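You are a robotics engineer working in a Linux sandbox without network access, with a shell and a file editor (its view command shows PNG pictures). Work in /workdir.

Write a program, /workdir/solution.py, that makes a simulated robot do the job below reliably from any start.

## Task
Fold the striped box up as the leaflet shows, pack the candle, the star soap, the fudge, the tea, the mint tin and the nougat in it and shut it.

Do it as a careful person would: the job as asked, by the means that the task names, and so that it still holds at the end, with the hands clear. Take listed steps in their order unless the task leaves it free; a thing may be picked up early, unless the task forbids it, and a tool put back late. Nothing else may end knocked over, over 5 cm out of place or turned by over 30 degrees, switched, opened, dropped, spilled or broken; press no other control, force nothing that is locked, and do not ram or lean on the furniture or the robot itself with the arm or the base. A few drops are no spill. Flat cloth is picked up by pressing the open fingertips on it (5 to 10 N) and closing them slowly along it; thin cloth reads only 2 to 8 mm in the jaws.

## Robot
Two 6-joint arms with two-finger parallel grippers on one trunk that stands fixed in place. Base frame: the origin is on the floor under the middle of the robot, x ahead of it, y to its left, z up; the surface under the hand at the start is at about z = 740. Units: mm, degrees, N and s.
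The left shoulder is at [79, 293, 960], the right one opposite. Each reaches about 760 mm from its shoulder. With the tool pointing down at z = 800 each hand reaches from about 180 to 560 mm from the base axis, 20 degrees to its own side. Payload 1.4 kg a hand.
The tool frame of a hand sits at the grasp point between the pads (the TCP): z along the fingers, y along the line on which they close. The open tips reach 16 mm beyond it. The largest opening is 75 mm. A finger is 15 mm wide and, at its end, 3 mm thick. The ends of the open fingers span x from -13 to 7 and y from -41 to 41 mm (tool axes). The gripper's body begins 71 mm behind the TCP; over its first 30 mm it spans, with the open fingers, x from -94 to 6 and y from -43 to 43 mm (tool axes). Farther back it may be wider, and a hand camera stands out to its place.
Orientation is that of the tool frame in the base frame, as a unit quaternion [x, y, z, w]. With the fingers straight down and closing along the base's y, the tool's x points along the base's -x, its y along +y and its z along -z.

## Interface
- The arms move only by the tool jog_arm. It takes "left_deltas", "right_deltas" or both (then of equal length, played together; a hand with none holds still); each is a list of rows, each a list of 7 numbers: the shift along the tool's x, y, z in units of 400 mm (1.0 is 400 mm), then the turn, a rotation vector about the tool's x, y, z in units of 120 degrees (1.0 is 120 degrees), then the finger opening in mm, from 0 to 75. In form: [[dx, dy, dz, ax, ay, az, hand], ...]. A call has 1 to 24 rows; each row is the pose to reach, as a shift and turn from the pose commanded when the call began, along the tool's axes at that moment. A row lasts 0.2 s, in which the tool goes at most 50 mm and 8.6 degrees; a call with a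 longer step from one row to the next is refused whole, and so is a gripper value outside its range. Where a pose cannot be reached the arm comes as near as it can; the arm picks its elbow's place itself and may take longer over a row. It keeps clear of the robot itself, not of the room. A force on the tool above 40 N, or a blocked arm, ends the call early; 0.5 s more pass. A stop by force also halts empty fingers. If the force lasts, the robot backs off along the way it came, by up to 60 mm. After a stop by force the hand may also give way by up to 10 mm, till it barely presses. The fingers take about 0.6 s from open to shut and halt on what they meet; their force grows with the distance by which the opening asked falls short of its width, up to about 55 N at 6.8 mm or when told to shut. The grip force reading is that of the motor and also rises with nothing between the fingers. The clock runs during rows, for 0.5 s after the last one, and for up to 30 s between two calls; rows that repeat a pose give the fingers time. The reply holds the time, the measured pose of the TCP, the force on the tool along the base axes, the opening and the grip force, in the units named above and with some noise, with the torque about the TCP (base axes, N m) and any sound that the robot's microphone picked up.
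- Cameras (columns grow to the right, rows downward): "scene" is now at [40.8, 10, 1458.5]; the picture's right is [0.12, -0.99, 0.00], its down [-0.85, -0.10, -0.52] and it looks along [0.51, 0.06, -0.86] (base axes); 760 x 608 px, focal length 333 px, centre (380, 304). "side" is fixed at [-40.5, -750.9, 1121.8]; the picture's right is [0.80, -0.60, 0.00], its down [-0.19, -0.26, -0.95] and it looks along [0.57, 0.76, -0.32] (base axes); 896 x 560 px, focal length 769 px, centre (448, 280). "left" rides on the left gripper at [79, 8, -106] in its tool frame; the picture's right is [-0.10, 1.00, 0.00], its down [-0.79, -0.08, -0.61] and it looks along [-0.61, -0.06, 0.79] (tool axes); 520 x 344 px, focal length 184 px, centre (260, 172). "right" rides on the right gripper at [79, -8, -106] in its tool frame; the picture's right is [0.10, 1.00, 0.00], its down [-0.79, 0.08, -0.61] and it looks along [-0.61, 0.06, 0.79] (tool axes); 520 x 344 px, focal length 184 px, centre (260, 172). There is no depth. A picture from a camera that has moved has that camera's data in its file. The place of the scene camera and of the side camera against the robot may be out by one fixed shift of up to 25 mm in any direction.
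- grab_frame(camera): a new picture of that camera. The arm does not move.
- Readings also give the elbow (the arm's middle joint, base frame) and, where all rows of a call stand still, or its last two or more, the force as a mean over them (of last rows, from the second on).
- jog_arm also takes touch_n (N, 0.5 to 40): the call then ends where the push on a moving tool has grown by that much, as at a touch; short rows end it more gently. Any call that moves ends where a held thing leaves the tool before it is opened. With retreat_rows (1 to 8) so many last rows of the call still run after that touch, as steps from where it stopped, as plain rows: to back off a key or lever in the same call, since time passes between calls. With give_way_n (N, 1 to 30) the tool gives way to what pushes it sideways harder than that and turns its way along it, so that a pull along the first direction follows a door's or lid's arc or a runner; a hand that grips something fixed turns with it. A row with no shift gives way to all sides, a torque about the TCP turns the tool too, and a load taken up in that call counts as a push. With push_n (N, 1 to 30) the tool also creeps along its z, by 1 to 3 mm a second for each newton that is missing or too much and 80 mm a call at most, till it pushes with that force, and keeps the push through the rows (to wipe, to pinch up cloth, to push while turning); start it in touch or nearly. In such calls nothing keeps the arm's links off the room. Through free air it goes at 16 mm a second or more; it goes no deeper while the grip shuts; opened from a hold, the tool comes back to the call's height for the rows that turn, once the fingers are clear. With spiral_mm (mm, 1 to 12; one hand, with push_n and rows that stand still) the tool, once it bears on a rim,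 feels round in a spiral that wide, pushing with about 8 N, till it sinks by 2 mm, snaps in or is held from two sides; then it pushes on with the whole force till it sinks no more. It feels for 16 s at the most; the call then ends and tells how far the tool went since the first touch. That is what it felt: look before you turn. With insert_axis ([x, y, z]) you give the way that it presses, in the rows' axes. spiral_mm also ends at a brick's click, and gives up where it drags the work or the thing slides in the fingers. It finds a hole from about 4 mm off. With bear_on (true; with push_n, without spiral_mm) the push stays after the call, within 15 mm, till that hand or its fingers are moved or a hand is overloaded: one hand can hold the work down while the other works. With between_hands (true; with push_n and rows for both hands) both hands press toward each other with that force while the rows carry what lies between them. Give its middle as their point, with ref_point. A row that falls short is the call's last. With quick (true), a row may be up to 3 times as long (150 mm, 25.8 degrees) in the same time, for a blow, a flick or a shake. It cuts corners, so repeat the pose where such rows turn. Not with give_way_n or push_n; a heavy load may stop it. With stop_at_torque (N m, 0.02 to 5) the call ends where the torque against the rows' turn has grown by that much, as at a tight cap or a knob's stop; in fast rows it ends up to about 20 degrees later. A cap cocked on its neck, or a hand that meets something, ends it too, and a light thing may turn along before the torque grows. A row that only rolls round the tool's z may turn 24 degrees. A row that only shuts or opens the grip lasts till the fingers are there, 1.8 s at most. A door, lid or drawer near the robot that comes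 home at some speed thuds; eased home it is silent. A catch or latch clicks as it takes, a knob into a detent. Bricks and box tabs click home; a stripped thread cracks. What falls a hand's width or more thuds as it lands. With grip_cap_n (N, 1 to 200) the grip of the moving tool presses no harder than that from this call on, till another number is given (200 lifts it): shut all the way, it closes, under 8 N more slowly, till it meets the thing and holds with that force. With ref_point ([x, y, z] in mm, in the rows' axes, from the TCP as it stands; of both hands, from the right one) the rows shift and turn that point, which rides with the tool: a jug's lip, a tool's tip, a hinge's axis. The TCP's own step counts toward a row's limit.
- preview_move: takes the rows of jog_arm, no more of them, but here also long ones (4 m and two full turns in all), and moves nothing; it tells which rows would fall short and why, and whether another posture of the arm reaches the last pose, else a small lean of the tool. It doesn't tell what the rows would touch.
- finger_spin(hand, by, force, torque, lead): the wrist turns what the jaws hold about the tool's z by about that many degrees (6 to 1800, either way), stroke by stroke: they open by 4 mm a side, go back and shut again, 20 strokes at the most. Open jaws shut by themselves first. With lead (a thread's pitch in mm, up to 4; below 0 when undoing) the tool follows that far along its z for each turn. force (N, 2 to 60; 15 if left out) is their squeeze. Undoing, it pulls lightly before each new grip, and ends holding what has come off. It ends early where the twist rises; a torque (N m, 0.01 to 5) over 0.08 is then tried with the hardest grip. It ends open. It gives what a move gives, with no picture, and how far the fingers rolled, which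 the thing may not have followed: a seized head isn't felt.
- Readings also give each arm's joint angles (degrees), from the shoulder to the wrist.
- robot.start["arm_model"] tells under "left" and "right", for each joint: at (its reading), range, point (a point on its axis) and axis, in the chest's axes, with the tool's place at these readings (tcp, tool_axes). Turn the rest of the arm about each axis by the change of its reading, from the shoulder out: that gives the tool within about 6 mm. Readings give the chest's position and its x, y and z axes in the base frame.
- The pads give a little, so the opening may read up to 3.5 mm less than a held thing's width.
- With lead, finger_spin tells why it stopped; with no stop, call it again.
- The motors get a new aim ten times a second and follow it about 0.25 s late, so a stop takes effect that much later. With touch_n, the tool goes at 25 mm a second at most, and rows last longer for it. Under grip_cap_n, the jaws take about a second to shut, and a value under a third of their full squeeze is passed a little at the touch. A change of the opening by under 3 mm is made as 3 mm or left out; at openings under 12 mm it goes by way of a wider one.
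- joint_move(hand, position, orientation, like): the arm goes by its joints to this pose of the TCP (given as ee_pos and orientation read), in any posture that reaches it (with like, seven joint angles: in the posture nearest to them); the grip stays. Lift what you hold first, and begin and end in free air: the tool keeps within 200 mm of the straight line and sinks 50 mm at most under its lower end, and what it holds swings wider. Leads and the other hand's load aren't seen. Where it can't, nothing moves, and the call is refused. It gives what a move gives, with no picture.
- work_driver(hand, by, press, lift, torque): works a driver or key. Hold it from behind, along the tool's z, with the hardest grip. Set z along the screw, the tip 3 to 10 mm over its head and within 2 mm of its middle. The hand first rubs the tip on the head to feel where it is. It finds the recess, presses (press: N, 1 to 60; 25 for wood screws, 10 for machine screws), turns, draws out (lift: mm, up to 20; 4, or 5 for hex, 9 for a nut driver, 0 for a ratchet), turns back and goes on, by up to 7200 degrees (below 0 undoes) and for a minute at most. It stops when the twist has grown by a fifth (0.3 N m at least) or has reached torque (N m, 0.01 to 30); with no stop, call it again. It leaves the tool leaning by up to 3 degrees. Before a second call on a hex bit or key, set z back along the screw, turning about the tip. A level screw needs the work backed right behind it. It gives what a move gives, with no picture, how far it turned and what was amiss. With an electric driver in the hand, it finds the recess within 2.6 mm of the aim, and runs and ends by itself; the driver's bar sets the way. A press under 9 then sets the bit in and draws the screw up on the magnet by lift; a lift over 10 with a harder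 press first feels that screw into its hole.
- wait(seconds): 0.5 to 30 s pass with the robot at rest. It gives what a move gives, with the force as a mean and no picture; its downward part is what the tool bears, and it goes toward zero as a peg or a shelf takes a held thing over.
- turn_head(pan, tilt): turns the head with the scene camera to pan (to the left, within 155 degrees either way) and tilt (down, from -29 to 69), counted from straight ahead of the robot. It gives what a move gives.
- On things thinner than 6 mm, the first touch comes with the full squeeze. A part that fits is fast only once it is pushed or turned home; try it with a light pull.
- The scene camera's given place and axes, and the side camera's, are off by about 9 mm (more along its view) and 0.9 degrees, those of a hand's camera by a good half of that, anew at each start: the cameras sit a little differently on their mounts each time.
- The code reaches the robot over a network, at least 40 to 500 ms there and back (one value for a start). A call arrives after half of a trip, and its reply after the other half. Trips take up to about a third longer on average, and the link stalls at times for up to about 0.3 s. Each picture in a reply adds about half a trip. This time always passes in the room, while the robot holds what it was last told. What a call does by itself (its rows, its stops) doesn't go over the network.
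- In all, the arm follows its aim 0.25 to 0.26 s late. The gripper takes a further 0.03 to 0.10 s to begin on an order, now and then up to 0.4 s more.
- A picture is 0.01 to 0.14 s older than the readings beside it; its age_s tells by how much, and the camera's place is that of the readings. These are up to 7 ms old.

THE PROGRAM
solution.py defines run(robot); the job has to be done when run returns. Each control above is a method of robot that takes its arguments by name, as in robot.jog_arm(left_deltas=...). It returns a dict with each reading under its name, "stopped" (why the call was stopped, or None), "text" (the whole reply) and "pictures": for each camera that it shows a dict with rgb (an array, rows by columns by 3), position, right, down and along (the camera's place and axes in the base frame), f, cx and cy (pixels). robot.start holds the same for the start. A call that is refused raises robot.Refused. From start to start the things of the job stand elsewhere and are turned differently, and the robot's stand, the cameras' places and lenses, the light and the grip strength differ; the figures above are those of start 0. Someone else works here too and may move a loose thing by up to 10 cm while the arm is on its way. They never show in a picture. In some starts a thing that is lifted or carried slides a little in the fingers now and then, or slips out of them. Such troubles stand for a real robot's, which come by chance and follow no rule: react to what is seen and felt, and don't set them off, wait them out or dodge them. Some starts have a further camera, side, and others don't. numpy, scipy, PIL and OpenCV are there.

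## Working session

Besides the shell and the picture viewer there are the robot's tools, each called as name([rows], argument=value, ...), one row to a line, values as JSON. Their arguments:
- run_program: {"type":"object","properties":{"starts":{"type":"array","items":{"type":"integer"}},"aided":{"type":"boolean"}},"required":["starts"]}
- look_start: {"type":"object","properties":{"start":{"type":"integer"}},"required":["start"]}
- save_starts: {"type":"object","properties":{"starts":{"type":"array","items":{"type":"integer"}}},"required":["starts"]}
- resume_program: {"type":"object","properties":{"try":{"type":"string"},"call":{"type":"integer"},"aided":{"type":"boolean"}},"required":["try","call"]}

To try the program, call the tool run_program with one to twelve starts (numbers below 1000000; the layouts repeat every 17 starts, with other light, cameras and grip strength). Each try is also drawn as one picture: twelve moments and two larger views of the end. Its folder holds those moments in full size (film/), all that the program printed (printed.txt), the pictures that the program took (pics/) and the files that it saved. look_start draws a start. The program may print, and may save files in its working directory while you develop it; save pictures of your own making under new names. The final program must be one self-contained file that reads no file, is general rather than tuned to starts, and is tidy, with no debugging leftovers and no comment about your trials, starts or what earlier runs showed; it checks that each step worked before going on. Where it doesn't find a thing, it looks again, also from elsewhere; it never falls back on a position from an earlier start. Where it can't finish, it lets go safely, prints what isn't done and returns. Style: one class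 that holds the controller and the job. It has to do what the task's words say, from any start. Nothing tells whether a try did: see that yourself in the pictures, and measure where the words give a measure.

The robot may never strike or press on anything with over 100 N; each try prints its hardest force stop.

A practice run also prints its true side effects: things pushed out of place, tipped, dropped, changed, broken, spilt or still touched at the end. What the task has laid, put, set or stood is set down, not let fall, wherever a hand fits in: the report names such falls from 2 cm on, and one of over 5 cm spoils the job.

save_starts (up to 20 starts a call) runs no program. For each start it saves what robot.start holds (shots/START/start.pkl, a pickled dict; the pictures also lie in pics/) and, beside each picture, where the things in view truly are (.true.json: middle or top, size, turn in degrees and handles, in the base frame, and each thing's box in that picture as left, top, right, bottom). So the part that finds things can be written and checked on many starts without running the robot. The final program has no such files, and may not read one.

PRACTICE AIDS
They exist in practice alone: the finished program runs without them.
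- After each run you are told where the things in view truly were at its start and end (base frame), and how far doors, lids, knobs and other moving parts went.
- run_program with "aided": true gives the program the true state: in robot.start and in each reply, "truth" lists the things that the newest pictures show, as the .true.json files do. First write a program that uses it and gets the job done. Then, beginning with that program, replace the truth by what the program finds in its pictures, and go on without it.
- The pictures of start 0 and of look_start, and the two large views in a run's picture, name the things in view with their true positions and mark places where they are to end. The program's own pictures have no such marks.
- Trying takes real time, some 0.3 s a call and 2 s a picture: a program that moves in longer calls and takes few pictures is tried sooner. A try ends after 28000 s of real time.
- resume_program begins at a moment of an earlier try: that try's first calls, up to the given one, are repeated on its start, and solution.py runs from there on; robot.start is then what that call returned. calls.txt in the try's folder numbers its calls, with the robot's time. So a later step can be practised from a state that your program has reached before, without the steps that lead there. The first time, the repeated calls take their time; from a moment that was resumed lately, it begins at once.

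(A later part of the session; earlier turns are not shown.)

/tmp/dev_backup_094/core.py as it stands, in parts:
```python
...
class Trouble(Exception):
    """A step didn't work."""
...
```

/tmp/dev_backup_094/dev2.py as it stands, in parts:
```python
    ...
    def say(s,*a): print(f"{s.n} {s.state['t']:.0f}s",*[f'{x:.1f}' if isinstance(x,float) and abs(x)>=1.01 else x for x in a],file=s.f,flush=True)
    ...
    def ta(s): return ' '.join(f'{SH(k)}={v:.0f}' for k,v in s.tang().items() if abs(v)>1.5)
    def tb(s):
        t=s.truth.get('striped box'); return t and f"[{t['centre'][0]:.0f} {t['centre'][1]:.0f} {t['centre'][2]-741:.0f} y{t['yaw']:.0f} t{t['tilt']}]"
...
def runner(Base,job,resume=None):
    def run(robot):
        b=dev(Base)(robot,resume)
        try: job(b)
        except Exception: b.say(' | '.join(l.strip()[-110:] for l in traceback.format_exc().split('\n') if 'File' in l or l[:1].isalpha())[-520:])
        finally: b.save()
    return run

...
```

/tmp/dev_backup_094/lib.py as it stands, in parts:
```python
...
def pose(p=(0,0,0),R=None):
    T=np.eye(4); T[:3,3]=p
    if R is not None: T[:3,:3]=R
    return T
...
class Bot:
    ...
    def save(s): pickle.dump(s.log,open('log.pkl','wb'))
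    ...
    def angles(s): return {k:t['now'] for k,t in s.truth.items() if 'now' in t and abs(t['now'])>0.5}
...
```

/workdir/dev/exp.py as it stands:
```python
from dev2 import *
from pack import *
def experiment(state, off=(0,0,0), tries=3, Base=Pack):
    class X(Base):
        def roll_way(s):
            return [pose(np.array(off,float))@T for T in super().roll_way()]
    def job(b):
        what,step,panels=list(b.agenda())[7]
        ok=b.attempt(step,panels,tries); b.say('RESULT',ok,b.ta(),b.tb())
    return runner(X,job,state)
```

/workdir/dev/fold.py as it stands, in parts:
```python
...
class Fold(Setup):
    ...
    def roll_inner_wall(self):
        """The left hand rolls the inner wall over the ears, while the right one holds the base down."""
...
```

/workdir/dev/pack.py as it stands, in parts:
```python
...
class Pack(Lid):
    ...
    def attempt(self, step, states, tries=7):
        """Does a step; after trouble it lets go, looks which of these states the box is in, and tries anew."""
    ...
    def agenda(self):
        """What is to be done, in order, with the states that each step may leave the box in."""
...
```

```bash
cd /workdir; d=$(ls -dt runs/* | head -1); echo $d; cut -c1-170 $d/log.txt
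```

```text
runs/098_start133
353 691s   see right 0.88 97 [ 1.5 -1.9  0.5] 0.2
360 703s follow 0 tip [  51.7 -125.    58.4] e [-0.1 -0.7  1.3] F [ 2. -3.  1.] w 0.0 40.3 ns=82 nfe=85 front=34 inner=46 fs=84 ffe=84 [379 -181 0 y-178 t0]
361 704s follow 1 tip [  51.5 -111.    64.6] e [-0.3  0.3  0.3] F [ 3. -4.  0.] w 0.0 39.9 ns=82 nfe=85 front=44 top=2 inner=50 fs=84 ffe=84 [379 -181 0 y-178 t0]
362 705s follow 2 tip [  51.4 -106.2   65.2] e [1.  0.3 0.1] F [ 2. -6.  1.] w 19.8 0.1 ns=82 nfe=85 front=54 top=3 inner=58 fs=84 ffe=84 [379 -181 0 y-178 t0]
363 706s follow 3 tip [  50.3 -100.7   64.2] e [ 1.   0.6 -0.1] F [ 2. -4.  0.] w 40.0 0.0 ns=82 nfe=85 front=64 top=5 inner=65 fs=84 ffe=85 [379 -181 0 y-178 t0]
364 707s follow 4 tip [ 50.6 -92.1  64.8] e [1.1 0.7 0.4] F [ 3. -5.  0.] w 45.8 0.0 ns=81 nfe=86 front=73 top=5 inner=67 fs=84 ffe=87 [379 -181 0 y-178 t0]
365 708s follow 5 tip [ 51.4 -83.   63.8] e [1.3 2.1 0. ] F [ 2. -4.  1.] w 45.8 0.1 ns=81 nfe=88 front=81 top=6 inner=71 fs=84 ffe=88 [379 -181 0 y-178 t0]
366 709s follow 6 tip [ 51.9 -81.1  59.1] e [ 1.2  1.8 -1.1] F [ 3. -5.  3.] w 45.8 0.0 ns=81 nfe=88 front=81 top=8 inner=84 fs=84 ffe=88 [379 -181 0 y-178 t0]
367 710s follow 7 tip [ 51.5 -78.1  57.4] e [0.1 3.7 1.1] F [ 2. -5.  3.] w 45.8 0.3 ns=83 nfe=92 front=84 top=9 inner=89 fs=84 ffe=89 [379 -181 0 y-178 t0]
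368 711s follow 8 tip [ 51.2 -76.1  52.9] e [-0.8  3.6  0.6] F [ 3. -3.  4.] w 41.9 0.7 ns=86 nfe=89 front=86 top=10 inner=103 fs=84 ffe=89 [379 -181 0 y-178 t0]
369 713s follow 9 tip [ 50.6 -74.1  47.7] e [-1.4  3.5  0.9] F [ 2. -1.  3.] w 35.8 0.8 ns=87 nfe=89 front=88 top=11 inner=118 fs=84 ffe=89 [379 -181 0 y-178 t0]
370 714s follow 10 tip [ 50.6 -73.4  42.6] e [-1.4  3.1  1.4] F [1. 1. 4.] w 31.4 0.8 ns=88 nfe=90 front=90 top=10 inner=131 fs=84 ffe=90 [379 -181 0 y-178 t0]
371 715s follow 11 tip [ 50.  -70.6  37.9] e [-2.   4.8  1.7] F [2. 1. 5.] w 25.3 1.2 ns=88 nfe=90 front=90 top=12 inner=136 fs=84 ffe=90 [379 -181 0 y-178 t0]
372 717s follow 12 tip [ 49.3 -67.8  33.9] e [-2.7  7.2  2. ] F [2. 0. 4.] w 19.8 1.3 ns=88 nfe=90 front=90 top=15 inner=136 fs=84 ffe=90 [379 -181 0 y-178 t0]
373 718s    # ['stopped in row 1 (left hand): the held thing left the tool; the commanded pose is now the measured one']
376 722s    # ['stopped in row 1 (left hand): the held thing left the tool; the commanded pose is now the measured one']
379 724s follow 13 tip [ 48.4 -68.7  29.1] e [-3.6  7.4 -0. ] F [-2.  7.  3.] w 14.1 1.9 ns=89 nfe=90 front=90 top=33 inner=133 fs=84 ffe=90 [380 -183 0 y-178 t0]
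380 726s squeezed tip [ 48.  -66.   29.7] e [-0.4  2.7  0.6] F [ 1. -1.  0.] w 7.4 7.7 ns=89 nfe=90 front=90 top=46 inner=128 fs=84 ffe=90 [380 -183 0 y-178 t0]
382 729s route [ 391.6 -243.7] -177.2 [ 391.6 -243.7] 152.8 n 1504 slack 26.9 toll 1.0 4
390 748s    # ['heard: click, click']
390 748s pressing tip [-57.3 -62.5  46.1] e [ 2.2  5.2 -5.2] F [-1.  1. 28.] w 0.0 38.5 ns=89 nfe=90 front=90 top=89 inner=92 back=-2 fs=89 ffe=90 [413 -187 2 y154 t2]
391 749s opened tip [ 47.2 -67.5  27.7] e [ 0.3 -0.6 -1.5] F [ 1. -0. -1.] w 10.2 0.0 ns=89 nfe=90 front=90 top=91 inner=90 back=-2 fs=89 ffe=90 [413 -187 2 y154 t2]
392 751s lock 2 tip [ 47.4 -67.3  28.2] e [ 0.4 -0.4 -1. ] F [ 3. -2. -0.] w 6.4 9.0 ns=89 nfe=90 front=90 top=92 inner=89 back=-2 fs=89 ffe=90 [413 -187 2 y154 t1]
393 753s lock 2 tip [ 47.2 -67.7  28.4] e [ 0.2 -0.8 -0.7] F [ 0. -0. -0.] w 5.8 47.0 ns=89 nfe=90 front=90 top=92 inner=89 back=-2 fs=89 ffe=90 [413 -187 2 y154 t2]
402 767s   see scene 0.95 162 [-3.7 -0.4  0.1] 1.0 nbe -3>-3~15(-1) fbe -4>-2~3(-2)
404 771s   see right 0.97 147 [-1.2  1.7  0.1] -0.3 nbe -3>-0~1(-1) fbe -2>-3~1(-2)
404 771s RESULT True ns=89 nfe=90 front=90 top=90 inner=89 fs=89 ffe=90 [413 -187 0 y154 t0]
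```

```bash
cd /workdir; cat > solution.py <<'EOF_S'
import sys; sys.path.insert(0,'/workdir/dev')
from exp import *
run=experiment('097_start133:7',(0,4,0),2)
EOF_S
cat > dev/last.sh <<'EOF_S'
cd /workdir; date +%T; d=$(ls -dt runs/* | head -1); echo $d; grep -v "follow [0-3] tip.*w [0-9.]* [0-9.]* .*front=[3-7]. \(top=. \)\?inner=[456]" $d/log.txt | sed 's/ \[[0-9]* -[0-9]* [0-9-]* y.*//; s/the commanded pose.*//; s/  */ /g' | cut -c1-170
EOF_S
```

```text
(no output)
```

resume_program(try="097_start133", call=350, aided=true)

```text
start 133: the program ran to its end; ended at 772 s after 57 calls; force stops 0; side effects: none; picture: runs/099_start133/film.png
truly, at the start (base frame, mm): striped box middle [359.0, -146.0, 741.0], turned 141.0 degrees; candle middle [316.0, 202.0, 760.0], turned 43.0 degrees; striped box inside top [358.0, -147.0, 742.0], turned 141.0 degrees; star soap middle [369.0, 248.0, 758.0], turned 30.0 degrees; fudge middle [367.0, 140.0, 760.0], turned 126.0 degrees; tea middle [421.0, 185.0, 760.0], turned 45.0 degrees; mint tin middle [418.0, 79.0, 760.0], turned 27.0 degrees; nougat middle [472.0, 123.0, 759.0], turned 133.0 degrees; striped box right side middle [267.0, -73.0, 741.0], turned to 0.0 degrees (shut 90.0, open 0.0); striped box right front ear middle [328.0, 2.0, 741.0], turned to -0.0 degrees (shut 90.0, open 0.0); striped box front wall middle [418.0, -72.0, 741.0], turned to 0.0 degrees (shut 90.0, open 0.0); striped box wall top middle [436.0, -50.0, 741.0], turned to -0.1 degrees (shut 90.0, open 0.0); striped box right back ear middle [208.0, -147.0, 741.0], turned to 0.0 degrees (shut 90.0, open 0.0); striped box inner wall middle [454.0, -28.0, 741.0], turned to -0.0 degrees (shut 90.0, open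 0.0); treats board middle [394.0, 162.0, 746.0], turned 39.0 degrees; striped box back wall middle [299.0, -221.0, 741.0], turned to 0.0 degrees (shut 90.0, open 0.0)
truly, at the end (base frame, mm): striped box middle [380.0, -183.0, 741.0], turned -177.0 degrees; candle middle [316.0, 202.0, 759.0], turned 43.0 degrees; striped box inside top [380.0, -184.0, 742.0], turned -177.0 degrees; star soap middle [369.0, 248.0, 758.0], turned 30.0 degrees; fudge middle [367.0, 140.0, 758.0], turned 126.0 degrees; tea middle [421.0, 185.0, 759.0], turned 45.0 degrees; mint tin middle [417.0, 79.0, 758.0], turned 27.0 degrees; nougat middle [471.0, 123.0, 758.0], turned 133.0 degrees; striped box left back ear middle [477.0, -272.0, 767.0], turned to -1.5 degrees (shut 90.0, open 0.0); striped box left side middle [471.0, -177.0, 767.0], turned to 89.8 degrees (shut 90.0, open 0.0); striped box back wall middle [386.0, -278.0, 741.0], turned to 0.0 degrees (shut 90.0, open 0.0); striped box wall top middle [376.0, -115.0, 793.0], turned to 95.1 degrees (shut 90.0, open 0.0); striped box right back ear middle [294.0, -283.0, 767.0], turned to -0.7 degrees (shut 90.0, open 0.0); striped box inner wall middle [376.0, -118.0, 767.0], turned to 84.1 degrees (shut 90.0, open 0.0); striped box right side middle [289.0, -188.0, 767.0], turned to 89.8 degrees (shut 90.0, open 0.0); striped box front wall middle [376.0, -113.0, 767.0], turned to 89.5 degrees (shut 90.0, open 0.0)
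truly, parts that move: striped box right side turns from 90 (shut) to 0 (open) degrees: 0 at the start, 0 to 89.8 on the way, 89.8 at the end; striped box right front ear turns from 90 (shut) to 0 (open) degrees: -0 at the start, -0 to 91 on the way, 89.6 at the end; striped box front wall turns from 90 (shut) to 0 (open) degrees: 0 at the start, 0 to 90.6 on the way, 89.5 at the end; striped box wall top turns from 90 (shut) to 0 (open) degrees: -0.1 at the start, -0.4 to 96.5 on the way, 95.1 at the end; striped box right back ear turns from 90 (shut) to 0 (open) degrees: 0 at the start, -0.7 to 0 on the way, -0.7 at the end; striped box inner wall turns from 90 (shut) to 0 (open) degrees: -0 at the start, -0 to 128.2 on the way, 84.1 at the end; striped box back wall turns from 90 (shut) to 0 (open) degrees: 0 at the start, 0 to 0.1 on the way, 0 at the end; striped box left front ear turns from 90 (shut) to 0 (open) degrees: 84.3 at the start, 84.3 to 91.2 on the way, 89.6 at the end
```

```bash
bash /workdir/dev/last.sh
```

```text
03:36:23
runs/099_start133
353 691s see right 0.88 103 [ 1.8 -2.7 0.5] -0.0
364 707s follow 4 tip [ 50.7 -82.2 65.2] e [1.2 1.6 0.8] F [ 1. -3. 1.] w 45.8 0.1 ns=81 nfe=88 front=83 top=4 inner=61 fs=84 ffe=88
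365 708s follow 5 tip [ 51.3 -74. 63.4] e [ 1.2 2.2 -0.3] F [ 3. -5. 1.] w 45.8 0.0 ns=81 nfe=90 front=90 top=5 inner=65 fs=84 ffe=90
366 709s follow 6 tip [ 51.8 -71.9 60. ] e [ 1.1 2. -0.2] F [ 1. -3. 3.] w 45.8 0.1 ns=81 nfe=90 front=90 top=6 inner=76 fs=84 ffe=90
367 710s follow 7 tip [ 51.5 -72.1 56.8] e [0.1 0.7 0.5] F [ 2. -5. 5.] w 45.8 0.1 ns=82 nfe=91 front=91 top=8 inner=86 fs=84 ffe=91
368 711s follow 8 tip [ 51.2 -71. 54.1] e [-0.8 -0.4 1.8] F [ 1. -3. 7.] w 41.6 0.1 ns=83 nfe=91 front=91 top=10 inner=96 fs=84 ffe=91
369 712s follow 9 tip [ 50. -67.3 49.8] e [-2. 1.3 3.1] F [ 2. -0. 9.] w 35.8 0.1 ns=84 nfe=91 front=90 top=12 inner=103 fs=84 ffe=91
370 714s follow 10 tip [ 49. -61.9 44.2] e [-3. 5.6 3. ] F [ 1. -2. 8.] w 30.7 0.7 ns=84 nfe=91 front=90 top=14 inner=109 fs=84 ffe=91
371 714s follow 11 tip [ 48.8 -59.9 40.3] e [-3.2 6.5 4.1] F [ 0. -0. 11.] w 25.0 1.2 ns=85 nfe=90 front=90 top=16 inner=112 fs=84 ffe=90
372 715s follow 12 tip [ 49.2 -62.1 37.1] e [-2.8 3.9 5.1] F [ 2. -2. 14.] w 20.5 14.9 ns=85 nfe=90 front=90 top=22 inner=117 fs=84 ffe=90
373 716s follow 13 tip [ 49. -65.4 34.1] e [-3. 1.6 4.9] F [ 2. -2. 16.] w 14.7 7.9 ns=87 nfe=90 front=90 top=37 inner=118 fs=84 ffe=90
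374 719s squeezed tip [ 49. -66.7 34. ] e [-0.1 -1.3 -0. ] F [-1. 1. 1.] w 5.4 38.1 ns=88 nfe=90 front=90 top=50 inner=128 fs=84 ffe=90
380 728s pressing tip [-54.8 -64.6 50.4] e [ 4.7 2.2 -0.9] F [-3. -0. 29.] w 0.0 38.2 ns=88 nfe=90 front=90 top=57 inner=123 fs=88 ffe=90
381 730s opened tip [ 49.2 -65.7 33.6] e [ 0.2 -0.3 -0.5] F [ 1. -2. -0.] w 9.9 2.4 ns=89 nfe=90 front=89 top=80 inner=92 fs=89 ffe=90
382 732s lock 0 tip [ 49.5 -64.8 33.5] e [ 0.4 0.6 -0.6] F [ 2. -5. -0.] w 8.6 24.5 ns=89 nfe=91 front=90 top=76 inner=96 fs=89 ffe=91
383 734s lock 0 tip [ 49.5 -64.9 33.6] e [ 0.4 0.5 -0.5] F [ 1. -2. 0.] w 8.3 38.2 ns=89 nfe=91 front=90 top=76 inner=97 fs=89 ffe=91
384 735s pressing tip [-54.4 -62.9 47.1] e [ 5.1 3.8 -4.2] F [-0. -0. 30.] w 0.0 37.9 ns=89 nfe=91 front=90 top=76 inner=97 fs=89 ffe=91
385 736s opened tip [ 49.4 -65. 33.6] e [ 0.3 0.5 -0.5] F [0. 0. 0.] w 14.1 0.1 ns=89 nfe=90 front=89 top=79 inner=94 fs=89 ffe=90
386 738s lock 0 tip [ 49.3 -64.9 33.4] e [ 0.2 0.5 -0.7] F [ 1. -2. 0.] w 8.3 20.7 ns=89 nfe=91 front=90 top=76 inner=97 fs=89 ffe=91
387 740s lock 0 tip [ 49.3 -65. 33.4] e [ 0.2 0.4 -0.7] F [ 1. -1. 0.] w 8.0 37.6 ns=89 nfe=91 front=90 top=75 inner=98 fs=89 ffe=91
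393 747s pressing tip [-54.5 -64.6 49.8] e [ 5. 4.3 -1.5] F [-1. -1. 29.] w 0.0 38.4 ns=89 nfe=90 front=90 top=71 inner=109 fs=89 ffe=90
394 748s # ['heard: click, click']
394 748s opened tip [ 49.5 -65.2 33.7] e [ 0.4 0.3 -0.4] F [ 1. -1. -0.] w 9.0 0.0 ns=90 nfe=90 front=90 top=96 inner=84 fs=90 ffe=90
395 750s lock 2 tip [ 49.5 -65. 33.6] e [ 0.4 0.5 -0.4] F [ 0. -0. -0.] w 6.1 20.9 ns=90 nfe=90 front=90 top=96 inner=84 fs=90 ffe=90
396 752s lock 2 tip [ 49.5 -65. 33.6] e [ 0.4 0.5 -0.4] F [ 0. -0. 0.] w 5.8 48.7 ns=90 nfe=90 front=90 top=96 inner=84 fs=90 ffe=90
405 766s see scene 0.99 156 [-0.6 2.8 0. ] 0.8 nbe -3>-3~15(-1) fbe -4>-2~3(-2)
407 771s see right 0.98 150 [-0.4 1.6 0.1] -0.4 nbe -3>-0~1(-1) fbe -2>-3~1(-2)
407 771s RESULT True ns=90 nfe=90 front=90 top=95 inner=84 fs=90 ffe=90
```

```bash
cd /workdir; cat > dev/exp.py <<'EOF_PY'
from dev2 import *
from pack import *
def experiment(state, offs, fails=0, tries=3, Base=Pack, lock=True):
    class X(Base):
        k=0
        def roll_way(s):
            return [pose(np.array(offs[min(s.k,len(offs)-1)],float))@T for T in super().roll_way()]
        def let_up(s,h,*a):
            if h=='right' and a==(80,) and s.k<fails:
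                s.angles.update(front=52, top=30, inner=76); raise Trouble('forced')
            return super().let_up(h,*a)
        def let_go(s):
            s.k+=1; super().let_go()
        def close_front(s):
            return super().close_front() if lock else s.roll_inner_wall()
    def job(b):
        what,step,panels=list(b.agenda())[7]
        ok=b.attempt(step,panels,tries); b.say('RESULT',ok,b.ta(),b.tb())
    return runner(X,job,state)
EOF_PY
cat > solution.py <<'EOF_S'
import sys; sys.path.insert(0,'/workdir/dev')
from exp import *
run=experiment('097_start133:7',[(0,4,-3),(0,4,-3),(0,0,0)],2,3,lock=False)
EOF_S
sed -n '/def plan/,/def sync/p' dev/core.py;  sed -n '/def play/,/def plan/p' dev/core.py; grep -n "def go" -A14 dev/*.py | cut -d- -f3-
```

```text
    def plan(self, h, path, grip=None, force=None, step=40, turn=7.5):
        """Rows straight through true poses; grip and force (the push, base axes) hold for the end or for each pose."""
        path = [path] if isinstance(path, np.ndarray) and path.ndim == 2 else list(path)
        force = np.zeros(3) if force is None else np.asarray(force, float)
        forces = force if force.ndim == 2 else np.linspace(self.load[h], force, len(path) + 1)[1:]
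        gradual = np.ndim(grip) > 0
        grips = grip if gradual else [self.grip[h] if grip is None else grip] * len(path)
        rows, widths = [self.sent[h]], []
        last, push, width = self.goal[h], self.load[h], self.grip[h]
        for T, next_push, next_width in zip(path, forces, grips):
            count = steps(last, T, step, turn)
            for share in np.arange(1, count + 1) / count:
                C = self.within_reach(h, blend(last, T, share), push + share * (next_push - push), max(width, next_width))
                parts = steps(rows[-1], C, 48, 8.4)
                rows += [blend(rows[-1], C, k / parts) for k in range(1, parts + 1)]
                widths += [width + share * (next_width - width) if gradual else next_width] * parts
            last, push, width = T, next_push, next_width
        self.goal[h], self.load[h] = last, push
        return rows[1:], widths

    def move(self, h, path, grip=None, force=None, step=40, turn=7.5, rest=0, **options):
        rows, widths = self.plan(h, path, grip, force, step, turn)
        return self.play({h: rows + rows[-1:] * rest}, {h: widths}, **options)

    def sync(self, h):
    def play(self, rows, grips=None, **options):
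        """Runs lists of commanded poses, one list a hand. Raises where they are cut short."""
        count = max(map(len, rows.values()))
        fill = lambda items: list(items) + list(items[-1:]) * (count - len(items))
        todo = {h: list(zip(fill(poses), fill((grips or {}).get(h) or [self.grip[h]]))) for h, poses in rows.items()}
        while any(todo.values()):
            gap, args = max(steps(self.sent[h], todo[h][0][0], 49, 8.5) for h in rows), {}
            for h in rows:
                T, width = todo[h][0]
                todo[h] = [(blend(self.sent[h], T, k / gap), width) for k in range(1, gap)] + todo[h]
                deltas = [(inv(self.sent[h]) @ T, width) for T, width in todo[h][:24]]
                args[h + "_deltas"] = [[*map(float, D[:3, 3] / 400), *map(float, rotvec(D[:3, :3]) / 120), float(np.clip(w, 0, 75))] for D, w in deltas]
            reply = self.call("jog_arm", **args, **options)
            short = [line for line in reply["text"].splitlines() if "out of reach" in line or "blocked" in line]
            why = reply["stopped"] or next(iter(short), None)
            for h in rows:
                T, self.grip[h] = todo[h][:24][-1]
                self.sent[h] = self.reading(h) if why else T
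            for h in HANDS if why else ():
                self.sync(h)
            done = 24
            if why and "held thing left" in why and not self.carrying:
                done = min(int(re.search(r"row (\d+)", reply["text"]).group(1)), *map(len, todo.values())) - 1
            elif why:
                self.caution = {part: extra + 3 * (part in why) for part, extra in self.caution.items()}
                for h in rows:
                    self.goal[h], self.load[h] = self.true_pose(h, self.sent[h]), np.zeros(3)
                    self.grip[h] = self.state[h + "_width"]
                raise Trouble(why)
            todo = {h: left[done:] for h, left in todo.items()}
        return reply

    def plan(self, h, path, grip=None, force=None, step=40, turn=7.5):
dev/dv.py:42:    def go(s,h,T,**k): return s.move(h,[s.B@t for t in ([T] if isinstance(T,np.ndarray) else T)],**k)
    def anchor(s,h):
        s.B=getattr(s,'E',{}).get(h,np.eye(4))@s.tbox(); s.locate(h); s.E={**getattr(s,'E',{}),h:s.B@inv(s.tbox())}
    def track(s,h): s.B=s.E[h]@s.tbox()
    def here(s,h): return inv(s.B)@s.goal[h]

dev/lib.py:71:    def go(s,left=None,right=None,lg=None,rg=None,step=30,turn=7,hold=0,**k):
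        W={h:([w] if isinstance(w,np.ndarray) else list(w)) for h,w in zip(H,(left,right)) if w is not None}
        for h,g in zip(H,(lg,rg)):
            if g is not None: s.grip[h]=g; W.setdefault(h,[s.cmd[h]])
        n=max(map(len,W.values())); rows={h:[] for h in W}; cur={h:s.cmd[h] for h in W}
        for i in range(n):
            tg={h:W[h][min(i,len(W[h])-1)] for h in W}
            D={h:inv(cur[h])@tg[h] for h in W}
            m=int(np.ceil(max(max(np.linalg.norm(d[:3,3])/step,np.linalg.norm(rv(d[:3,:3]))/turn,0.01) for d in D.values())))
            for h in W:
                w=Ro.from_matrix(D[h][:3,:3]).as_rotvec()
                rows[h]+=[cur[h]@pose(D[h][:3,3]*j/m,Ro.from_rotvec(w*j/m).as_matrix()) for j in range(1,m+1)]
            cur=tg
        for h in W: rows[h]+=[rows[h][-1]]*hold
        N=len(next(iter(rows.values())))

dev/setup.py:143:    def go(self, h, path, **options):
        """A move in the frame of the box."""
        return self.move(h, [self.box @ T for T in ([path] if isinstance(path, np.ndarray) else path)], **options)

    def here(self, h):
        return inv(self.box) @ self.goal[h]

    def tip(self, h):
        return apply(self.hand(h), TIP)

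    def approach(self, h, T, height=85, grip=None):
        """Brings a hand high over a pose that is given in the frame of the box."""
        self.rise(h, height)
        self.swing(h, self.box @ pose(UP * max(height - apply(T, TIP)[2], 0)) @ T, grip=grip)
```

resume_program(try="097_start133", call=350, aided=true)

```text
start 133: the program ran to its end; ended at 824 s after 90 calls; force stops 0; side effects: treats front is still touched; treats inner is still touched; picture: runs/100_start133/film.png
truly, at the start (base frame, mm): striped box middle [359.0, -146.0, 741.0], turned 141.0 degrees; candle middle [316.0, 202.0, 760.0], turned 43.0 degrees; striped box inside top [358.0, -147.0, 742.0], turned 141.0 degrees; star soap middle [369.0, 248.0, 758.0], turned 30.0 degrees; fudge middle [367.0, 140.0, 760.0], turned 126.0 degrees; tea middle [421.0, 185.0, 760.0], turned 45.0 degrees; mint tin middle [418.0, 79.0, 760.0], turned 27.0 degrees; nougat middle [472.0, 123.0, 759.0], turned 133.0 degrees; striped box right side middle [267.0, -73.0, 741.0], turned to 0.0 degrees (shut 90.0, open 0.0); striped box right front ear middle [328.0, 2.0, 741.0], turned to -0.0 degrees (shut 90.0, open 0.0); striped box front wall middle [418.0, -72.0, 741.0], turned to 0.0 degrees (shut 90.0, open 0.0); striped box wall top middle [436.0, -50.0, 741.0], turned to -0.1 degrees (shut 90.0, open 0.0); striped box right back ear middle [208.0, -147.0, 741.0], turned to 0.0 degrees (shut 90.0, open 0.0); striped box inner wall middle [454.0, -28.0, 741.0], turned to -0.0 degrees (shut 90.0, open 0.0); treats board middle [394.0, 162.0, 746.0], turned 39.0 degrees; striped box back wall middle [299.0, -221.0, 741.0], turned to 0.0 degrees (shut 90.0, open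 0.0)
truly, at the end (base frame, mm): striped box middle [378.0, -181.0, 741.0], turned -178.0 degrees; candle middle [316.0, 202.0, 759.0], turned 43.0 degrees; striped box inside top [378.0, -183.0, 743.0], turned -178.0 degrees; star soap middle [369.0, 248.0, 758.0], turned 30.0 degrees; fudge middle [367.0, 140.0, 758.0], turned 126.0 degrees; tea middle [421.0, 185.0, 759.0], turned 45.0 degrees; mint tin middle [417.0, 79.0, 758.0], turned 27.0 degrees; nougat middle [471.0, 123.0, 758.0], turned 133.0 degrees; striped box right front ear middle [313.0, -117.0, 767.0], turned to 90.0 degrees (shut 90.0, open 0.0); striped box wall top middle [375.0, -114.0, 794.0], turned to 54.2 degrees (shut 90.0, open 0.0); striped box inner wall middle [375.0, -116.0, 770.0], turned to 125.3 degrees (shut 90.0, open 0.0); striped box front wall middle [375.0, -112.0, 767.0], turned to 90.5 degrees (shut 90.0, open 0.0); striped box right side middle [287.0, -185.0, 768.0], turned to 89.3 degrees (shut 90.0, open 0.0); striped box right back ear middle [290.0, -280.0, 768.0], turned to -0.7 degrees (shut 90.0, open 0.0); striped box back wall middle [382.0, -277.0, 742.0], turned to -0.6 degrees (shut 90.0, open 0.0); striped box left front ear middle [437.0, -112.0, 767.0], turned to 90.0 degrees (shut 90.0, open 0.0)
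truly, parts that move: striped box right side turns from 90 (shut) to 0 (open) degrees: 0 at the start, 0 to 89.6 on the way, 89.3 at the end; striped box right front ear turns from 90 (shut) to 0 (open) degrees: -0 at the start, -0 to 91.2 on the way, 90 at the end; striped box front wall turns from 90 (shut) to 0 (open) degrees: 0 at the start, 0 to 90.8 on the way, 90.5 at the end; striped box wall top turns from 90 (shut) to 0 (open) degrees: -0.1 at the start, -0.4 to 54.2 on the way, 54.2 at the end; striped box right back ear turns from 90 (shut) to 0 (open) degrees: 0 at the start, -0.7 to 0 on the way, -0.7 at the end; striped box inner wall turns from 90 (shut) to 0 (open) degrees: -0 at the start, -0 to 127.5 on the way, 125.3 at the end; striped box back wall turns from 90 (shut) to 0 (open) degrees: 0 at the start, -0.6 to 0.2 on the way, -0.6 at the end; striped box left front ear turns from 90 (shut) to 0 (open) degrees: 84.3 at the start, 84.3 to 92.6 on the way, 90 at the end
Trouble: forced
Trouble: forced
```

```bash
bash /workdir/dev/last.sh
```

```text
03:41:33
runs/100_start133
353 691s see right 0.89 93 [ 1.9 -2.4 0.6] 0.1
364 707s follow 4 tip [ 50.8 -81.4 62.1] e [1.3 2.4 0.8] F [ 2. -4. 2.] w 45.8 0.1 ns=81 nfe=89 front=88 top=4 inner=59 fs=84 ffe=89
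365 708s follow 5 tip [ 51.8 -77. 60.1] e [ 1.7 -0.9 -0.7] F [ 3. -6. 2.] w 45.4 0.0 ns=81 nfe=91 front=91 top=6 inner=69 fs=84 ffe=91
366 709s follow 6 tip [ 52.5 -76.3 57.5] e [ 1.8 -2.4 0.3] F [ 2. -6. 5.] w 45.4 0.1 ns=81 nfe=91 front=91 top=7 inner=82 fs=84 ffe=92
367 710s follow 7 tip [ 53. -76. 56.2] e [ 1.6 -3.2 2.9] F [ 3. -6. 12.] w 45.4 0.1 ns=82 nfe=91 front=91 top=9 inner=86 fs=84 ffe=93
368 711s follow 8 tip [ 51.1 -69.8 52.6] e [-0.9 0.8 3.3] F [ 1. -2. 10.] w 41.3 0.1 ns=83 nfe=91 front=91 top=11 inner=97 fs=84 ffe=92
369 712s follow 9 tip [ 48.8 -60.8 44.7] e [-3.2 7.8 0.9] F [ 1. -2. 6.] w 36.5 0.3 ns=84 nfe=91 front=90 top=12 inner=106 fs=84 ffe=91
370 713s follow 10 tip [ 47.8 -58.7 41.2] e [-4.2 8.8 3. ] F [-0. 1. 7.] w 31.4 0.5 ns=84 nfe=90 front=90 top=14 inner=110 fs=84 ffe=90
371 716s # ['stopped in row 1 (left hand): the held thing left the tool; 
374 718s follow 11 tip [ 47.9 -60.1 31.5] e [-4.1 6.3 -1.6] F [-2. 4. 5.] w 25.0 1.5 ns=86 nfe=90 front=90 top=23 inner=120 fs=84 ffe=90
375 719s follow 12 tip [ 48.4 -62.4 30.2] e [-3.6 3.6 1.3] F [0. 1. 5.] w 19.8 6.6 ns=87 nfe=90 front=90 top=28 inner=122 fs=84 ffe=90
376 720s # ['stopped in row 1 (left hand): the held thing left the tool; 
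379 723s follow 13 tip [ 51. -67.7 22.7] e [-1. -0.6 -3.5] F [-2. 4. 1.] w 14.4 0.6 ns=88 nfe=90 front=90 top=41 inner=127 fs=84 ffe=90
380 725s squeezed tip [ 51. -68.3 22.8] e [-0. -0.6 0.1] F [ 0. -0. 0.] w 5.8 12.9 ns=88 nfe=90 front=90 top=54 inner=126 fs=84 ffe=90
380 725s TROUBLE Trouble('forced') ns=88 nfe=90 front=90 top=54 inner=126 fs=84 ffe=90
390 740s see scene 1.00 264 [-1.6 2.1 -0.2] -0.8 front 52>48~2(52) top 30>33~7(26) inner 76>72~8(74)
392 748s see right 0.97 207 [1.6 0.9 0.4] 0.2 front 48>47~2(52) top 30>51~7(26) inner 76>51~7(74)
394 751s see right 0.95 81 [-1.3 -0.7 -0.5] 0.4
401 763s follow 0 tip [ 43. -74.7 56.3] e [0.6 1.6 3.2] F [ 1. -3. 1.] w 69.8 0.5 ns=83 nfe=85 front=53 top=26 inner=74 fs=86 ffe=84
402 764s follow 1 tip [ 42.6 -52.9 53.6] e [0.3 1.4 1.5] F [ 2. -6. 2.] w 69.8 0.3 ns=82 nfe=89 front=80 top=25 inner=72 fs=86 ffe=88
403 765s follow 2 tip [ 45.8 -56.4 46.7] e [-1.6 4.3 3.1] F [ 3. -4. 2.] w 45.4 0.3 ns=83 nfe=89 front=85 top=25 inner=74 fs=86 ffe=89
404 767s follow 3 tip [ 50. -63.3 42.4] e [-2. 5.3 -1.4] F [ 1. -2. 1.] w 35.5 0.8 ns=86 nfe=89 front=88 top=28 inner=98 fs=86 ffe=89
405 768s follow 4 tip [ 52.1 -66.6 36.4] e [ 0.1 0.9 -1.8] F [ 1. -4. 1.] w 31.4 0.5 ns=87 nfe=90 front=89 top=34 inner=108 fs=86 ffe=90
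406 770s follow 5 tip [ 52.6 -66.8 33.3] e [ 0.6 -0.4 0.1] F [-1. 1. 2.] w 24.6 0.3 ns=87 nfe=90 front=89 top=38 inner=114 fs=86 ffe=90
407 771s follow 6 tip [ 52.3 -65.9 28.8] e [ 0.3 0.1 -0.1] F [-2. 5. -0.] w 18.6 0.9 ns=88 nfe=90 front=90 top=41 inner=120 fs=86 ffe=90
408 771s follow 7 tip [ 52.1 -65.7 26.9] e [0.1 1.4 0.8] F [-1. 2. 2.] w 13.8 0.7 ns=88 nfe=90 front=90 top=42 inner=123 fs=86 ffe=90
409 773s squeezed tip [ 52.5 -68.6 26.7] e [ 0.4 -2.9 -0.2] F [-1. 3. 0.] w 5.8 7.1 ns=88 nfe=90 front=90 top=54 inner=126 fs=86 ffe=90
409 773s TROUBLE Trouble('forced') ns=88 nfe=90 front=90 top=54 inner=126 fs=86 ffe=90
419 788s see scene 1.00 264 [ 0.3 0.5 -0.2] -0.6 front 52>48~2(52) top 30>33~7(28) inner 76>73~8(74)
421 796s see right 0.96 209 [1.5 0.6 0.4] 0.2 front 48>48~2(52) top 30>45~7(28) inner 76>59~7(74)
423 799s see right 0.99 103 [-1.1 -0.9 0.6] 0.4
430 811s follow 0 tip [ 43. -77.7 59.9] e [0.7 2.6 3.8] F [ 2. -3. 1.] w 69.4 0.4 ns=83 nfe=85 front=52 top=28 inner=74 fs=86 ffe=84
431 812s follow 1 tip [ 41.9 -57.3 56.5] e [-0.4 1. 1.4] F [ 2. -3. 2.] w 69.4 0.5 ns=83 nfe=87 front=73 top=27 inner=73 fs=86 ffe=87
432 813s follow 2 tip [ 45.9 -61. 48.9] e [-1.5 3.7 2.2] F [ 2. -3. 2.] w 46.4 0.3 ns=84 nfe=88 front=77 top=27 inner=75 fs=86 ffe=88
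433 815s follow 3 tip [ 48.9 -64.4 46.7] e [-3.1 8.2 -0. ] F [ 1. -2. 3.] w 35.5 0.7 ns=88 nfe=89 front=81 top=28 inner=91 fs=86 ffe=89
434 816s follow 4 tip [ 49.6 -65.6 42.6] e [-2.4 5.9 1.3] F [-1. 3. 4.] w 31.0 1.2 ns=90 nfe=89 front=84 top=29 inner=99 fs=86 ffe=89
435 817s follow 5 tip [ 51.5 -69.9 34.1] e [-0.5 0.6 -2.1] F [ 1. -1. 0.] w 25.0 1.7 ns=89 nfe=90 front=89 top=37 inner=116 fs=86 ffe=90
436 818s follow 6 tip [ 53.1 -71.6 30.1] e [ 1.1 -1.6 -1.9] F [-1. 3. 0.] w 19.2 0.4 ns=89 nfe=90 front=90 top=44 inner=125 fs=86 ffe=90
437 820s follow 7 tip [ 53. -71.2 29.1] e [ 1. -0.1 -0.1] F [-3. 4. -0.] w 14.4 1.2 ns=89 nfe=90 front=90 top=45 inner=128 fs=86 ffe=90
438 821s squeezed tip [ 53.4 -67.9 29. ] e [ 0.4 3.2 -0. ] F [-2. 4. 0.] w 5.8 12.2 ns=89 nfe=90 front=90 top=53 inner=126 fs=86 ffe=90
440 824s RESULT True ns=89 nfe=90 front=90 top=54 inner=125 fs=86 ffe=90
```

```bash
cd /workdir; ls runs/100_start133/pics | grep png; python - <<'EOF_PY'
from PIL import Image
import glob
a='runs/096_start133/pics/'; b=sorted(glob.glob('runs/100_start133/pics/*right.png'))
print(b)
fs=[a+'378_right.png',a+'412_right.png',a+'414_right.png',a+'569_right.png']+[b[-5],b[-4],b[-3],b[-1]]
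W=Image.new('RGB',(480*4,600*2))
for i,f in enumerate(fs): W.paste(Image.open(f).convert('RGB').crop((230,40,390,240)).resize((480,600),Image.LANCZOS),((i%4)*480,(i//4)*600))
W.save('v/a.png')
EOF_PY
```

```text
400_right.png
438_scene.png
440_right.png
442_right.png
468_scene.png
470_right.png
472_right.png
['runs/100_start133/pics/400_right.png', 'runs/100_start133/pics/440_right.png', 'runs/100_start133/pics/442_right.png', 'runs/100_start133/pics/470_right.png', 'runs/100_start133/pics/472_right.png']
```

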